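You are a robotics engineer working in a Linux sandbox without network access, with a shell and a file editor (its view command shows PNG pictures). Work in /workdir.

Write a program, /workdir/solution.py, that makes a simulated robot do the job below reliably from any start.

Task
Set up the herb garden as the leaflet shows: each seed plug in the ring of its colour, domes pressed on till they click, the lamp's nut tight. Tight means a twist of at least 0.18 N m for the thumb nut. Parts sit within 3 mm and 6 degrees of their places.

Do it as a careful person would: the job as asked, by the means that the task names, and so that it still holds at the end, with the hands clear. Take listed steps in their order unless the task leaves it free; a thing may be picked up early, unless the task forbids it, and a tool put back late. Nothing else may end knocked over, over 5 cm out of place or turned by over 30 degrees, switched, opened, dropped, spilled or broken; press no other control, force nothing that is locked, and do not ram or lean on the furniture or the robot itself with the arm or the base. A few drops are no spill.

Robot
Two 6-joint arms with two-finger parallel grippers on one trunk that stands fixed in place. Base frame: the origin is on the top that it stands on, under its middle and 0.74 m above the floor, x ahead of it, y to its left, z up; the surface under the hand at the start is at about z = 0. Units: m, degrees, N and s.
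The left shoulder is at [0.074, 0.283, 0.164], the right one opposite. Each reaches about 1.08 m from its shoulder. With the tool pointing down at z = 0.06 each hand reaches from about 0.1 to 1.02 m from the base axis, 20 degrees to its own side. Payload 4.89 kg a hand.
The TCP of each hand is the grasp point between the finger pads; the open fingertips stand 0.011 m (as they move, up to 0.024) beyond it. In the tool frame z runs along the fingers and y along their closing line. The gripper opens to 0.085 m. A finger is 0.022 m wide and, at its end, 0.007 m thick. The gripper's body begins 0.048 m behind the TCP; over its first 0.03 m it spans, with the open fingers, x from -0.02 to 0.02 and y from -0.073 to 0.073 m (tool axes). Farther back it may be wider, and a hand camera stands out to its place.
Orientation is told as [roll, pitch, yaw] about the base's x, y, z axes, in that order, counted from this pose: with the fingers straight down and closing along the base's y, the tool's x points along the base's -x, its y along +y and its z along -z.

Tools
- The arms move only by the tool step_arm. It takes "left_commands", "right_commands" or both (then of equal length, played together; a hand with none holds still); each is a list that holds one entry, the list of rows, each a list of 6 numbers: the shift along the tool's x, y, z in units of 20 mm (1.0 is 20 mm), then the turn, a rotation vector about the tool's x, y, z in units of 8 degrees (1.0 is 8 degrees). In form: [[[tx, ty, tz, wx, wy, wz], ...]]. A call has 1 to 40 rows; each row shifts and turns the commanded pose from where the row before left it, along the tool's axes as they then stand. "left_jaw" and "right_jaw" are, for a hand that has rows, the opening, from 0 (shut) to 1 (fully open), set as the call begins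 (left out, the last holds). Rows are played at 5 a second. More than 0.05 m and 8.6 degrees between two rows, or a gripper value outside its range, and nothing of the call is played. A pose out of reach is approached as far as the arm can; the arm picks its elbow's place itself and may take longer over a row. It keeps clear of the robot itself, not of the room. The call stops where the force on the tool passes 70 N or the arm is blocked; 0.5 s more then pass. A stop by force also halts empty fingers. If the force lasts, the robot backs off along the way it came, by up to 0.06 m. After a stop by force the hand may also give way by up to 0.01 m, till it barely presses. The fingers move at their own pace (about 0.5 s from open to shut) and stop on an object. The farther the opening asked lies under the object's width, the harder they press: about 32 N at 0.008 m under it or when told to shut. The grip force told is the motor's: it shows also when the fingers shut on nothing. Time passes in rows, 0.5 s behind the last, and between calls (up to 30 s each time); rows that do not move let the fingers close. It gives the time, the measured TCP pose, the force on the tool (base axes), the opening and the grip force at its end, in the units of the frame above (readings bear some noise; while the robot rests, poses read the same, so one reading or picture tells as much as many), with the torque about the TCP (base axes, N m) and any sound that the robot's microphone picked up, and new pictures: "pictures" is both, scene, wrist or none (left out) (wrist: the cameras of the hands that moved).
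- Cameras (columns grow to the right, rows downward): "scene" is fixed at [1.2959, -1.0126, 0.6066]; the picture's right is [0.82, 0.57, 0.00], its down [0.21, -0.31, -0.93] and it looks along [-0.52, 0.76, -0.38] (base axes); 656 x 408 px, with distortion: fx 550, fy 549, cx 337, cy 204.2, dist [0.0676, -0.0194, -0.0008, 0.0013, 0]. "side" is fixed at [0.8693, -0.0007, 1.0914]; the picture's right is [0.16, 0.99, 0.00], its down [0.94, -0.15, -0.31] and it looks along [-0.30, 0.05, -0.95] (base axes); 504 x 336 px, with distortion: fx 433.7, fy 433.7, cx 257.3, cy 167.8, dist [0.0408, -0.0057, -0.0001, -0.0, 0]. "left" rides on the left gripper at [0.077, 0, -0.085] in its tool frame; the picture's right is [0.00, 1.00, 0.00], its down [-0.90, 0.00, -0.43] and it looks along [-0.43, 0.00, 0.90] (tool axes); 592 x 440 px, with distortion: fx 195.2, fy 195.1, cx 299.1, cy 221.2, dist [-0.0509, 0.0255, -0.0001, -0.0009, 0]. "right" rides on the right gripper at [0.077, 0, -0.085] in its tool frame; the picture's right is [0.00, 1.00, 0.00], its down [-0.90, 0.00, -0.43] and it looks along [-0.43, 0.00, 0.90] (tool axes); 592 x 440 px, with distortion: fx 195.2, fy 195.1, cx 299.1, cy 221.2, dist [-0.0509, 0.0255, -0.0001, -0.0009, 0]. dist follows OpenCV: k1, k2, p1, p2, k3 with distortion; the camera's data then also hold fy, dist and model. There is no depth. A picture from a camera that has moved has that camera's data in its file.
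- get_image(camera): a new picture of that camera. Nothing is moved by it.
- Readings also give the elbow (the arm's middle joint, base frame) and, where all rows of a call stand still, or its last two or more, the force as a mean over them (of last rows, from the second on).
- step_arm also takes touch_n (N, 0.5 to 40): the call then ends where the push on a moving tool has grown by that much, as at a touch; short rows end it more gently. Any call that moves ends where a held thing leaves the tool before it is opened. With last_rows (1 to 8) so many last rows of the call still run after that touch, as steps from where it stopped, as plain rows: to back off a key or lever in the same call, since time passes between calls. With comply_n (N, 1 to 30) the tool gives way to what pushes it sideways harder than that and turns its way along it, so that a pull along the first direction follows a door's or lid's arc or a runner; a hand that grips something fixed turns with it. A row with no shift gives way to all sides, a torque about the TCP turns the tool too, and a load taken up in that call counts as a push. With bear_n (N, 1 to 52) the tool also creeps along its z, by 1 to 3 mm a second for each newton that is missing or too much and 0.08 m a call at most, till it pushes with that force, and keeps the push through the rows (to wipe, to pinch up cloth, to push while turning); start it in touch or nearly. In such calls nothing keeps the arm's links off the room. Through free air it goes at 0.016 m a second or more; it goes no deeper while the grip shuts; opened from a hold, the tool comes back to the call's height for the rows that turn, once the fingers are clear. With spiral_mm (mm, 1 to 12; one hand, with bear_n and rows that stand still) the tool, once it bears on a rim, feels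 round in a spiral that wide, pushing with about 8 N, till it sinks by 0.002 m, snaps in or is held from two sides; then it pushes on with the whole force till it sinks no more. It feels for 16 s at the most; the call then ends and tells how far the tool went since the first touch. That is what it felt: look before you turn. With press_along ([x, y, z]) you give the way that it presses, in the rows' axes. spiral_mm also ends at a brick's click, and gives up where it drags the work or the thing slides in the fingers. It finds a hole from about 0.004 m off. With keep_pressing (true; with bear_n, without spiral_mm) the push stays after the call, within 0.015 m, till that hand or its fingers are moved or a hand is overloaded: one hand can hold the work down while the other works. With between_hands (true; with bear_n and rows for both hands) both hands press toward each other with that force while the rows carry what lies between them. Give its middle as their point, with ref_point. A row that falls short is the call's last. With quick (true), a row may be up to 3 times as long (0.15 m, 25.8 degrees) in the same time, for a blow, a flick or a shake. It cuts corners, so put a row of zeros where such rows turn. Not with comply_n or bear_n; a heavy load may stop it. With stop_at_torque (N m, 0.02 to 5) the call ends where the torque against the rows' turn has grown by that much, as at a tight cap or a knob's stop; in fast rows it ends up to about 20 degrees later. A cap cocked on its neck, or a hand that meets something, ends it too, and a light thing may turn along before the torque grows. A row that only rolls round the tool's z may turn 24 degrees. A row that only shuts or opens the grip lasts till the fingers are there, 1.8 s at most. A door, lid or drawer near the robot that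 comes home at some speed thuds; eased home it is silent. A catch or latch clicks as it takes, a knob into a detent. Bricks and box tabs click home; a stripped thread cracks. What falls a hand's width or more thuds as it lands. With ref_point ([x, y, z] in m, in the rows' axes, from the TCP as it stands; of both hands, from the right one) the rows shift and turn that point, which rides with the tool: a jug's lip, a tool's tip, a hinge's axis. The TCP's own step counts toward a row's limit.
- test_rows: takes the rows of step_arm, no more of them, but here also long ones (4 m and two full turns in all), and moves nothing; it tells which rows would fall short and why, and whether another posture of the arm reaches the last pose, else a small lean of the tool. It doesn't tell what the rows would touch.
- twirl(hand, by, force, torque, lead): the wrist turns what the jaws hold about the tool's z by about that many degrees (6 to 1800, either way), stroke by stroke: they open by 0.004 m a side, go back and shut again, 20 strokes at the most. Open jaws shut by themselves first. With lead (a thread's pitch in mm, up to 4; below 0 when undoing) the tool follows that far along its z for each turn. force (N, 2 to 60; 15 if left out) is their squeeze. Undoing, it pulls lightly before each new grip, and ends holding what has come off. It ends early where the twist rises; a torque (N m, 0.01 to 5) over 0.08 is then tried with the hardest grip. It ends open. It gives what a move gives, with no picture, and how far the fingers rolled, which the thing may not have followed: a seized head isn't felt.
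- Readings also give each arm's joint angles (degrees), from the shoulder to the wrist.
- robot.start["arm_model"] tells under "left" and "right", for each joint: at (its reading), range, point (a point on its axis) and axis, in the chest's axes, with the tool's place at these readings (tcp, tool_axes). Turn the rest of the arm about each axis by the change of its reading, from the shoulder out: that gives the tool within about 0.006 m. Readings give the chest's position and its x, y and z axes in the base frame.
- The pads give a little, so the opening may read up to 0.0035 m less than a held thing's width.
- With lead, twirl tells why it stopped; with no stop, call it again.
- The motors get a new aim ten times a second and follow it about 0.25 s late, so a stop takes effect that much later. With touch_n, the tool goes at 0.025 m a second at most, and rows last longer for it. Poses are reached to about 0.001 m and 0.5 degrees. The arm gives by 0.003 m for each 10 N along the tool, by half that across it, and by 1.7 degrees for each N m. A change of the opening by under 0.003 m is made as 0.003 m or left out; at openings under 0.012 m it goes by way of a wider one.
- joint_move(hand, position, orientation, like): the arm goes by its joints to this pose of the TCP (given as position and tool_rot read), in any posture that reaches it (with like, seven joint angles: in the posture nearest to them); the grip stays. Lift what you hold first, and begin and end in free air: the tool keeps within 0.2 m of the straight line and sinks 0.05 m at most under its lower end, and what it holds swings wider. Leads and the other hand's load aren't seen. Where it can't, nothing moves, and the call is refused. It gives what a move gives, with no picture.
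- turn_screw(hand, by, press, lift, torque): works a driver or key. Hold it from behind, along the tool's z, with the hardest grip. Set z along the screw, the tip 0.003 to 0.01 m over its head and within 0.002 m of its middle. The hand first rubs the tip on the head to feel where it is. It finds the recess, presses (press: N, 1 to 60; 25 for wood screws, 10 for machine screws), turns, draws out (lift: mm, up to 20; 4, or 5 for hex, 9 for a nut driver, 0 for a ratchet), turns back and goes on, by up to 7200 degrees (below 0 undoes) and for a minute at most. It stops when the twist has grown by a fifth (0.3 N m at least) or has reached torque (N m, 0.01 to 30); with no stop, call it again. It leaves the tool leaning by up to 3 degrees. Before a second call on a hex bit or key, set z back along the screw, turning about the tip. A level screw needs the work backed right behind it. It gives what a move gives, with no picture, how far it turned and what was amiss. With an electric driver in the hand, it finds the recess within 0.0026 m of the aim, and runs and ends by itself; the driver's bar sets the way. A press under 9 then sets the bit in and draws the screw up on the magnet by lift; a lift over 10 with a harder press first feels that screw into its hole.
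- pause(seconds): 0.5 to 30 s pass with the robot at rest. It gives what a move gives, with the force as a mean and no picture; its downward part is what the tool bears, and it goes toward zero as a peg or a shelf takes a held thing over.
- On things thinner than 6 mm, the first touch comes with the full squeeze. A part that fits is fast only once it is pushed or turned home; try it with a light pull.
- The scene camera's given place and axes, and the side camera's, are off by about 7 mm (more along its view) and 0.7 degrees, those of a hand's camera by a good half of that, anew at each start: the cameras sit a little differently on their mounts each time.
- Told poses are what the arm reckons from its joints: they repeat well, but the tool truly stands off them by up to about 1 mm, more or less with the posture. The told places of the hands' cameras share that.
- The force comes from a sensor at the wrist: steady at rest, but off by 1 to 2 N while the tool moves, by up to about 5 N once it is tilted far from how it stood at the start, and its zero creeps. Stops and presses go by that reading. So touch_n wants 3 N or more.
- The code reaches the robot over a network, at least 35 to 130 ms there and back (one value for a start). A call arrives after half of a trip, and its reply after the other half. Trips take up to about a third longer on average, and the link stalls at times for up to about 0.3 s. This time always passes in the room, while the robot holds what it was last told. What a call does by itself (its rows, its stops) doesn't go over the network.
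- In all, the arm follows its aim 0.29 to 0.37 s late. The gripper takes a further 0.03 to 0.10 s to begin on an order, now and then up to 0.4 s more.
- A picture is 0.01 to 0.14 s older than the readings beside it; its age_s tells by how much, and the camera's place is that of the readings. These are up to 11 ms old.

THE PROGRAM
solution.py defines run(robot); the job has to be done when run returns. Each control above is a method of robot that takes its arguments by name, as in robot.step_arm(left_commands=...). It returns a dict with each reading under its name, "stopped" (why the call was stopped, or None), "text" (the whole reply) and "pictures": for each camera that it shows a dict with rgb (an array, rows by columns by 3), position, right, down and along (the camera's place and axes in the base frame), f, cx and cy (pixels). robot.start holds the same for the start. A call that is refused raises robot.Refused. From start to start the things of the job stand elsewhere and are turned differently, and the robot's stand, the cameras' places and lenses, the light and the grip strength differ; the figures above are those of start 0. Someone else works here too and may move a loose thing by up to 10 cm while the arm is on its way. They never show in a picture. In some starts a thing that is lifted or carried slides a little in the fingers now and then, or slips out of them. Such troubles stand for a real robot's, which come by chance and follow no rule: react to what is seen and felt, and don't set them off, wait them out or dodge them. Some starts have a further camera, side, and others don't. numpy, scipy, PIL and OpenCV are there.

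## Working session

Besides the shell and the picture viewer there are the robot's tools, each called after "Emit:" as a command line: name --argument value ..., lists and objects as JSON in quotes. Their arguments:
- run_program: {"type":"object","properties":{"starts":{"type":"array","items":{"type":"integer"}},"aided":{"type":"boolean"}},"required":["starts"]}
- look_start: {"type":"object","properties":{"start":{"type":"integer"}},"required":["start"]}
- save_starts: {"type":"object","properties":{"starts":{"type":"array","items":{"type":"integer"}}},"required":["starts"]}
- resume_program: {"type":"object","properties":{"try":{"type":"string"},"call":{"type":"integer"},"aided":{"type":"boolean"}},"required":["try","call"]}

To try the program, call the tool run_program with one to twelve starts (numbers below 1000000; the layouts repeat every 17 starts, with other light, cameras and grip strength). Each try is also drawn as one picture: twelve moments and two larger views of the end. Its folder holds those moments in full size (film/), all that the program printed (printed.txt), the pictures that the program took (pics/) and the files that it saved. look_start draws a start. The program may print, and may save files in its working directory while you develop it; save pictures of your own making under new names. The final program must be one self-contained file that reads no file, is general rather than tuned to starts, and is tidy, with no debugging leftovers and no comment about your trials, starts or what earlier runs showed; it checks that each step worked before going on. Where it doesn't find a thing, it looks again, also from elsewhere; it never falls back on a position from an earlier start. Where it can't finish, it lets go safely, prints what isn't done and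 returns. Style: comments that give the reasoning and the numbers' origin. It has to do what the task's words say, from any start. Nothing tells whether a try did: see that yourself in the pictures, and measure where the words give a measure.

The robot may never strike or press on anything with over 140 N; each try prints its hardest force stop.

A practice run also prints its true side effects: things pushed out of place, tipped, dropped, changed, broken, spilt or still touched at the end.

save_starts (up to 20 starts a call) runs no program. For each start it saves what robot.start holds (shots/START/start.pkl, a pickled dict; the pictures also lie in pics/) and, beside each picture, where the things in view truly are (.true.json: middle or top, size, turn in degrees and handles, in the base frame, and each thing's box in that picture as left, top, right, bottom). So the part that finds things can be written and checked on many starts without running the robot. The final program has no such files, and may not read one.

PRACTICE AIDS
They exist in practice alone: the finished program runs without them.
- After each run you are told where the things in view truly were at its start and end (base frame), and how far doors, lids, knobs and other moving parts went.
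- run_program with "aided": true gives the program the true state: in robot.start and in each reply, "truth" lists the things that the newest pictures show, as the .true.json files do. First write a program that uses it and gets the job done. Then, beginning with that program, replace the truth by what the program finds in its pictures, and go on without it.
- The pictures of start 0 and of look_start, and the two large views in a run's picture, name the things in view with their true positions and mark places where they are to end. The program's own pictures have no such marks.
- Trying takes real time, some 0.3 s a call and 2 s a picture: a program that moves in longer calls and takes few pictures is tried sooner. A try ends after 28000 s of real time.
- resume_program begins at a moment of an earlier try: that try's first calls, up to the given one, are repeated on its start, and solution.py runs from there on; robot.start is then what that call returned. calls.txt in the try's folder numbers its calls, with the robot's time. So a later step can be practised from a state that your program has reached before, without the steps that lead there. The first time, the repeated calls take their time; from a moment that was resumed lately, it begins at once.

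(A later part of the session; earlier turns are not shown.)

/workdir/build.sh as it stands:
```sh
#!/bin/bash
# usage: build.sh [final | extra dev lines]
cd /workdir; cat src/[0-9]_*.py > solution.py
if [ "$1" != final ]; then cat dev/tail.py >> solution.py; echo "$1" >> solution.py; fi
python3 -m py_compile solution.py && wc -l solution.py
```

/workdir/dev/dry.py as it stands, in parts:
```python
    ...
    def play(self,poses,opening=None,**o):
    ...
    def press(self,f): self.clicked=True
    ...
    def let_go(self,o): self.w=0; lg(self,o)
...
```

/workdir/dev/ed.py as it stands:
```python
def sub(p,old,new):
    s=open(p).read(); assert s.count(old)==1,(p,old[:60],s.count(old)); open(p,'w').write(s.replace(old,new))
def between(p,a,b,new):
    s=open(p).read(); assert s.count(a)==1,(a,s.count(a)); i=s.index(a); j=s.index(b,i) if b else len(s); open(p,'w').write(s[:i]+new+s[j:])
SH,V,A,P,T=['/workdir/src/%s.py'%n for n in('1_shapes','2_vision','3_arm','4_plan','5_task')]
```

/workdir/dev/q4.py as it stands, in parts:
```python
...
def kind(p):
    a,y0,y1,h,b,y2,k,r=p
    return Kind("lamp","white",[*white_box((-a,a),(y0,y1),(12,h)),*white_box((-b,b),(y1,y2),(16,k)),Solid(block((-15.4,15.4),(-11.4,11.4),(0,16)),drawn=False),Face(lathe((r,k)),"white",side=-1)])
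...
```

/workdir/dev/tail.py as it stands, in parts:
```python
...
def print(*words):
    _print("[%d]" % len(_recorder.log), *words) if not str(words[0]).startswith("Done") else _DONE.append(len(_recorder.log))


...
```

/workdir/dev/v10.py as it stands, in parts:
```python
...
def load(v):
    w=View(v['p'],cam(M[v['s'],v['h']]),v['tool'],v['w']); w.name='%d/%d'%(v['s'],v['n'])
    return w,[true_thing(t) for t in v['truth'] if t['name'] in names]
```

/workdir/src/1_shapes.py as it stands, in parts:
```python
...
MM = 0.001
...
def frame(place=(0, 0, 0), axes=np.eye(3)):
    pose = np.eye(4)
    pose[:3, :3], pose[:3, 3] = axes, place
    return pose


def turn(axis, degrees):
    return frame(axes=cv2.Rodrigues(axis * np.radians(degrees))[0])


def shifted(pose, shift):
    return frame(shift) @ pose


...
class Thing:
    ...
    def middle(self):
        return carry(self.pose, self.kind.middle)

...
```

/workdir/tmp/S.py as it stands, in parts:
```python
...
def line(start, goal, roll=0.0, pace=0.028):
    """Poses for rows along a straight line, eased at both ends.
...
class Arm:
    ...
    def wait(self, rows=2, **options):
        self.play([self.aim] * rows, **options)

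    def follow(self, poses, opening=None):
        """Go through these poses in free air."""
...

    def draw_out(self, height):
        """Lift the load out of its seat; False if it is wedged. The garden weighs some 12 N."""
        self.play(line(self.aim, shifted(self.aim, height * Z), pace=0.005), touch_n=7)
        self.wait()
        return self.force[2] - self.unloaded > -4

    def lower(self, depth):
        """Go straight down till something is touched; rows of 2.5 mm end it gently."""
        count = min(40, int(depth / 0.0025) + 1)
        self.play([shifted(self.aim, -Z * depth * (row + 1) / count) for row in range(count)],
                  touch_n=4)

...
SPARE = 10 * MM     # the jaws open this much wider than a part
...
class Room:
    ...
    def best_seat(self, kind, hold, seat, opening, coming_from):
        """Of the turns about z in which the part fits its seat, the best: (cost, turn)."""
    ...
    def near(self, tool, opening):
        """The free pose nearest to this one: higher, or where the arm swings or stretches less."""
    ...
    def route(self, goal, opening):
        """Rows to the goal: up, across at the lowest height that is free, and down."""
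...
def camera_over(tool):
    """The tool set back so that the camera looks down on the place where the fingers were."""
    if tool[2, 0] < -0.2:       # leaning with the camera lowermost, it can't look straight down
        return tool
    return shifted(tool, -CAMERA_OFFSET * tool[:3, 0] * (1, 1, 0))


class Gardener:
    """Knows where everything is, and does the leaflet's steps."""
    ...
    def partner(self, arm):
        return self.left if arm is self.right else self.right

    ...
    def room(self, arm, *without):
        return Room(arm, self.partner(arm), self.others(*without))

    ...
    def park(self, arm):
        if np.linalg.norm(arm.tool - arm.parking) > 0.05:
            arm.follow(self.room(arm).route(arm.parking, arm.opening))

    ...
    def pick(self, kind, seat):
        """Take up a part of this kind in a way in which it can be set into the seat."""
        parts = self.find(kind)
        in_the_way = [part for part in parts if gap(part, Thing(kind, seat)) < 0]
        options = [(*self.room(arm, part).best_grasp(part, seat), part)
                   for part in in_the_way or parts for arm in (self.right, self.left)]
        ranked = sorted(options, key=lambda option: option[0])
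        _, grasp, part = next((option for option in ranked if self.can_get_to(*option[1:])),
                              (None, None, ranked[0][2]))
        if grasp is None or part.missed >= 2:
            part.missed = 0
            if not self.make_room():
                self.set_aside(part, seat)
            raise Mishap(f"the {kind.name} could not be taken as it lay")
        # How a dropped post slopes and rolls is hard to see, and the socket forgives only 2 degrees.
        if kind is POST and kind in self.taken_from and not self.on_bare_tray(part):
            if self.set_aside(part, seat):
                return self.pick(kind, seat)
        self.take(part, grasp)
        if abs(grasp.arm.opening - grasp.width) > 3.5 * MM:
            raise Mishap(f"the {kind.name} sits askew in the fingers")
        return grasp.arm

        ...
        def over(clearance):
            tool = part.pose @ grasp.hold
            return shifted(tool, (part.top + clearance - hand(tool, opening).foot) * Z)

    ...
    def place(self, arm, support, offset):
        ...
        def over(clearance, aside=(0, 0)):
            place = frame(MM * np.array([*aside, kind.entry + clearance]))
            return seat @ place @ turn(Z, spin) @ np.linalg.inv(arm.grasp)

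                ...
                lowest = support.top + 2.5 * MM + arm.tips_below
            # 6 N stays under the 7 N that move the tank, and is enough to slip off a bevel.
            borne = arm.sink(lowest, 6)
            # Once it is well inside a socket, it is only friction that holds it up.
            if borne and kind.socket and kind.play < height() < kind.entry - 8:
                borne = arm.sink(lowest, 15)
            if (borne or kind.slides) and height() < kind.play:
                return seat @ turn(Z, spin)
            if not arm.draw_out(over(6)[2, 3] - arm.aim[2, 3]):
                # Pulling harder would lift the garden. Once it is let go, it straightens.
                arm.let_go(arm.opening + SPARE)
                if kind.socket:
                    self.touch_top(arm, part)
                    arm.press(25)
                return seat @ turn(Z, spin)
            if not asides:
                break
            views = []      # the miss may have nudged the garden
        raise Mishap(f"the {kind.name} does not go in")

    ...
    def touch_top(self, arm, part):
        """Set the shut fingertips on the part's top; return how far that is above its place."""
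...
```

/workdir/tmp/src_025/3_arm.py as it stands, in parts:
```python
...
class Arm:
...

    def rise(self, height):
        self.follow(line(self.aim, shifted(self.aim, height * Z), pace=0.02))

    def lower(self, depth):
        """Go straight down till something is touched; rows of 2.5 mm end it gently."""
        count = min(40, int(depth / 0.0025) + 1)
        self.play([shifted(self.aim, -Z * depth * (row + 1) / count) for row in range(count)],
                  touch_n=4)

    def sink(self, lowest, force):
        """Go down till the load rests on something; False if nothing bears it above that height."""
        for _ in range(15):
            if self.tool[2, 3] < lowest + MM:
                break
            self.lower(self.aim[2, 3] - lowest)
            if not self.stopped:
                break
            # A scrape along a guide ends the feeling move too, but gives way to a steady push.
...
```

```bash
cd /workdir/dev; cat > e5.py <<'EOF'
from ed import *
between(A,'    def draw_out(self, height):','    def lower(self, depth):','''    def rise(self, height):
        self.follow(line(self.aim, shifted(self.aim, height * Z), pace=0.02))

    def draw_out(self, height):
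        """Lift the TCP to this height; False if the load is wedged. The garden weighs some 12 N."""
        for _ in range(4):
            goal = shifted(self.aim, (height - self.aim[2, 3]) * Z)
            self.play(line(self.aim, goal, pace=0.005), touch_n=7)
            if not self.stopped:
                return True
            # The end of a push reads like the start of a pull, but only a pull lasts.
            self.wait()
            if self.force[2] - self.unloaded < -4:
                break
        return False

''')
between(T,'            if not arm.draw_out(','            if not asides:','''            if not arm.draw_out(over(6)[2, 3]):
                # Pulling harder would lift the garden. A post straightens once it is let go.
                if kind.socket:
                    arm.let_go(arm.opening + SPARE)
                    self.touch_top(arm, part)
                    arm.press(25)
                    arm.rise(0.025)
                return seat @ turn(Z, spin)
''')
sub(T,"        # How a dropped post slopes and rolls is hard to see, and the socket forgives only 2 degrees.\n",
"        # How a dropped post slopes and rolls is hard to see, and the socket forgives 2 degrees.\n")
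sub(T,"        if abs(grasp.arm.opening - grasp.width) > 3.5 * MM:\n",
"        # The pads' give makes the opening read up to 3.5 mm too small.\n        if not -4.5 * MM < grasp.arm.opening - grasp.width < 3.5 * MM:\n")
EOF
python3 e5.py; cd ..; awk 'length>100' src/*.py
cat > dev/mkhook.py <<'EOF'
import pickle,sys
plan=eval(sys.argv[1])
table={tuple(round(float(x),4) for x in pickle.load(open(f'/workdir/shots/{s}/start.pkl','rb'))['left_position']):v for s,v in plan.items()}
print('''
_DROPS = %r
_pick = Gardener.pick
def _dropping(self, kind, seat):
    arm = _pick(self, kind, seat)
    todo = _DROPS.get(tuple(round(float(x), 4) for x in self.robot.start["left_position"]), {})
    if kind.name in todo:
        height, tilt = todo.pop(kind.name)
        if height > 0:
            arm.rise(height)
            arm.follow(line(arm.aim, arm.aim @ turn(Y, tilt)))
        else:   # a share of the way to the seat
            cost, spin = self.room(arm).best_seat(kind, np.linalg.inv(arm.grasp), seat, arm.opening + SPARE, arm.tool)
            goal = camera_over(seat @ frame(MM * (kind.entry + 25) * Z) @ turn(Z, spin) @ np.linalg.inv(arm.grasp))
            self.park(self.partner(arm))
            way = self.room(arm).route(self.room(arm).near(goal, arm.opening), arm.opening)
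            arm.follow(way[:max(1, int(-height * len(way)))])
        print("test drop of the", kind.name, height, tilt, arm.load.middle.round(3))
        for jaw in (min(1, (arm.opening + 0.014) / 0.085), arm.asked / 0.085):
            self.robot.step_arm(**{arm.side + "_commands": [[[0] * 6] * 3], arm.side + "_jaw": jaw})
        arm.wait(1)
    return arm
Gardener.pick = _dropping
''' % table)
EOF
./build.sh ""; cd dev; timeout 550 python3 dry.py '[0,3,8,16,20,21]'
```

```text
1930 solution.py
0 None rows 2019 49s LEAF {'The herb garden is set up.': 1}
3 None rows 2001 45s LEAF {'The herb garden is set up.': 1}
8 None rows 2041 46s LEAF {'The herb garden is set up.': 1}
16 None rows 2007 48s LEAF {'The herb garden is set up.': 1}
20 ('tank', [-0.04, 0.01]) rows 2057 48s LEAF {'The herb garden is set up.': 1}
21 ('tank', [0.07, -0.02]) rows 2153 54s LEAF {'The thumb nut has to be tried again: the nut could not be taken as it lay.': 1, 'The herb garden is set up.': 1}
```

```bash
cd /workdir; for r in 025_start1016 023_start1016 024_start1016; do echo $r; cat runs/$r/printed.txt | head -20; done; grep -l "not in the fingers" runs/*/printed.txt | while read f; do echo $f; grep -h "test drop\|not in the fingers" $f; done | tail -120
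```

```text
025_start1016
[45] The leaflet has to be taken again: the right hand has met something.
[56] The deck has to be tried again: the deck is not in the fingers.
[138] The deck has to be tried again: no deck was found.
[208] The deck has to be tried again: no deck was found.
[278] The deck has to be tried again: no deck was found.
[348] The deck has to be tried again: no deck was found.
[418] The deck has to be tried again: no deck was found.
[488] The deck has to be tried again: no deck was found.
[488] Gave up: the deck could not be fitted.
[503] Not done: deck, green basket, purple basket, orange basket, green plug, purple plug, orange plug, green dome, purple dome, orange dome, post, lamp, thumb nut.
[503] calls 503 cpu 140 wall 1043
[503] steps ended at []
023_start1016
[131] test drop of the green plug 0.05 35
[134] The green plug has to be tried again: the green plug is not in the fingers.
[200] test drop of the dome 0.05 20
[203] The green dome has to be tried again: the dome is not in the fingers.
[212] The green dome has to be tried again: the dome lies upside down.
[254] The orange dome has to be tried again: the left arm finds no free way.
[254] The orange dome has to be tried again: the left arm finds no free way.
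[254] The orange dome has to be tried again: the left arm finds no free way.
[254] The orange dome has to be tried again: the left arm finds no free way.
[254] The orange dome has to be tried again: the left arm finds no free way.
[254] The orange dome has to be tried again: the left arm finds no free way.
[254] The orange dome has to be tried again: the left arm finds no free way.
[254] Gave up: the orange dome could not be fitted.
[268] Not done: orange dome, post, lamp, thumb nut.
[268] calls 268 cpu 183 wall 806
[268] steps ended at [65, 84, 102, 120, 156, 174, 190, 233, 253]
024_start1016
[9] Looking again: the tank is not where it was seen.
[49] The deck has to be tried again: the deck is not in the fingers.
[233] test drop of the green plug 0.05 35
[236] The green plug has to be tried again: the green plug is not in the fingers.
[282] The green plug has to be tried again: the post was not where it had been seen.
[308] test drop of the dome 0.05 20
[311] The green dome has to be tried again: the dome is not in the fingers.
[349] The green dome has to be tried again: the green dome is not to be seen in its seat.
[356] The green dome has to be tried again: the right arm can't get there.
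[363] The green dome has to be tried again: the right arm can't get there.
[369] The green dome has to be tried again: the right arm can't get there.
[375] The green dome has to be tried again: the right arm can't get there.
[381] The green dome has to be tried again: the right arm can't get there.
[381] Gave up: the green dome could not be fitted.
[382] Not done: green dome, purple dome, orange dome, post, lamp, thumb nut.
[382] calls 382 cpu 112 wall 865
[382] steps ended at [151, 173, 196, 223, 258, 274, 298]
[166] The green plug has to be tried again: the green plug is not in the fingers.
[312] The post has to be tried again: the post is not in the fingers.
runs/022_start1013/printed.txt
[163] test drop of the orange plug 0.04 40
[166] The orange plug has to be tried again: the orange plug is not in the fingers.
runs/022_start1014/printed.txt
[144] test drop of the purple plug 0.06 -30
[147] The purple plug has to be tried again: the purple plug is not in the fingers.
[288] test drop of the dome 0.05 20
[291] The green dome has to be tried again: the dome is not in the fingers.
runs/022_start1015/printed.txt
[76] test drop of the basket 0.05 25
[79] The green basket has to be tried again: the basket is not in the fingers.
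runs/023_start1013/printed.txt
[158] test drop of the orange plug 0.04 40
[161] The orange plug has to be tried again: the orange plug is not in the fingers.
[276] test drop of the post 0.04 0
[279] The post has to be tried again: the post is not in the fingers.
runs/023_start1014/printed.txt
[143] test drop of the purple plug 0.06 -30
[146] The purple plug has to be tried again: the purple plug is not in the fingers.
[209] test drop of the dome 0.05 20
[212] The green dome has to be tried again: the dome is not in the fingers.
runs/023_start1015/printed.txt
[84] test drop of the basket 0.05 25
[87] The green basket has to be tried again: the basket is not in the fingers.
[186] test drop of the orange plug 0.04 -45
[189] The orange plug has to be tried again: the orange plug is not in the fingers.
runs/023_start1016/printed.txt
[131] test drop of the green plug 0.05 35
[134] The green plug has to be tried again: the green plug is not in the fingers.
[200] test drop of the dome 0.05 20
[203] The green dome has to be tried again: the dome is not in the fingers.
runs/023_start1017/printed.txt
[83] test drop of the basket 0.05 -25
[86] The green basket has to be tried again: the basket is not in the fingers.
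[202] test drop of the dome 0.06 30
[205] The green dome has to be tried again: the dome is not in the fingers.
runs/023_start1018/printed.txt
[150] test drop of the purple plug 0.05 35
[153] The purple plug has to be tried again: the purple plug is not in the fingers.
[202] test drop of the dome 0.05 -20
[205] The green dome has to be tried again: the dome is not in the fingers.
runs/023_start1019/printed.txt
[81] test drop of the basket 0.04 35
[84] The green basket has to be tried again: the basket is not in the fingers.
[309] test drop of the nut 0.05 25
[312] The thumb nut has to be tried again: the nut is not in the fingers.
runs/023_start1020/printed.txt
[56] test drop of the deck 0.06 10
[59] The deck has to be tried again: the deck is not in the fingers.
[281] test drop of the lamp 0.06 15
[284] The lamp has to be tried again: the lamp is not in the fingers.
runs/024_start1014/printed.txt
[142] test drop of the purple plug 0.06 -30
[145] The purple plug has to be tried again: the purple plug is not in the fingers.
[205] test drop of the dome 0.05 20
[208] The green dome has to be tried again: the dome is not in the fingers.
runs/024_start1016/printed.txt
[49] The deck has to be tried again: the deck is not in the fingers.
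[233] test drop of the green plug 0.05 35
[236] The green plug has to be tried again: the green plug is not in the fingers.
[308] test drop of the dome 0.05 20
[311] The green dome has to be tried again: the dome is not in the fingers.
runs/024_start1021/printed.txt
[187] test drop of the dome 0.06 0
[190] The green dome has to be tried again: the dome is not in the fingers.
runs/024_start1022/printed.txt
[165] test drop of the dome 0.12 0
[168] The green dome has to be tried again: the dome is not in the fingers.
[278] test drop of the lamp 0.05 0
[281] The lamp has to be tried again: the lamp is not in the fingers.
runs/024_start1023/printed.txt
[83] test drop of the basket 0.08 0
[86] The green basket has to be tried again: the basket is not in the fingers.
[201] test drop of the dome 0.04 25
[204] The green dome has to be tried again: the dome is not in the fingers.
runs/024_start1024/printed.txt
[158] test drop of the orange plug 0.09 0
[161] The orange plug has to be tried again: the orange plug is not in the fingers.
[257] test drop of the post 0.08 0
[260] The post has to be tried again: the post is not in the fingers.
runs/024_start1025/printed.txt
[56] test drop of the deck 0.04 0
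[59] The deck has to be tried again: the deck is not in the fingers.
[193] test drop of the dome 0.09 10
[196] The green dome has to be tried again: the dome is not in the fingers.
runs/024_start1026/printed.txt
[75] test drop of the basket 0.05 0
[78] The green basket has to be tried again: the basket is not in the fingers.
runs/025_start1016/printed.txt
[56] The deck has to be tried again: the deck is not in the fingers.
runs/025_start1024/printed.txt
[145] test drop of the orange plug 0.09 0
[148] The orange plug has to be tried again: the orange plug is not in the fingers.
[242] test drop of the post 0.08 0
[245] The post has to be tried again: the post is not in the fingers.
runs/025_start1027/printed.txt
[244] test drop of the post 0.12 0
[247] The post has to be tried again: the post is not in the fingers.
runs/025_start1028/printed.txt
[242] test drop of the post 0.06 15
[245] The post has to be tried again: the post is not in the fingers.
[622] Gave up: the post is not in the fingers.
runs/025_start1029/printed.txt
[236] test drop of the post 0.15 -20
[239] The post has to be tried again: the post is not in the fingers.
runs/025_start1030/printed.txt
[56] test drop of the deck 0.1 0
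[59] The deck has to be tried again: the deck is not in the fingers.
runs/025_start1031/printed.txt
[56] test drop of the deck 0.13 0
[59] The deck has to be tried again: the deck is not in the fingers.
[263] test drop of the post 0.1 0
[266] The post has to be tried again: the post is not in the fingers.
runs/025_start1032/printed.txt
[263] test drop of the lamp 0.1 0
[266] The lamp has to be tried again: the lamp is not in the fingers.
[302] test drop of the nut 0.12 0
[305] The thumb nut has to be tried again: the nut is not in the fingers.
```

```bash
cd /workdir; rm -rf tmp/src_026; cp -r src tmp/src_026; ./build.sh "$(python3 dev/mkhook.py "{1024:{'orange plug':(0.09,0),'post':(0.08,0)},1028:{'post':(0.06,15)},1033:{'deck':(-0.5,0)},1034:{'deck':(-0.7,0)},1035:{'deck':(-0.9,0)},1036:{'post':(-0.4,0)},1037:{'post':(-0.6,0)},1038:{'post':(-0.85,0)},1039:{'lamp':(-0.5,0)},1040:{'lamp':(-0.8,0)},1041:{'basket':(-0.7,0),'nut':(-0.6,0)}}")"
```

```text
1952 solution.py
```

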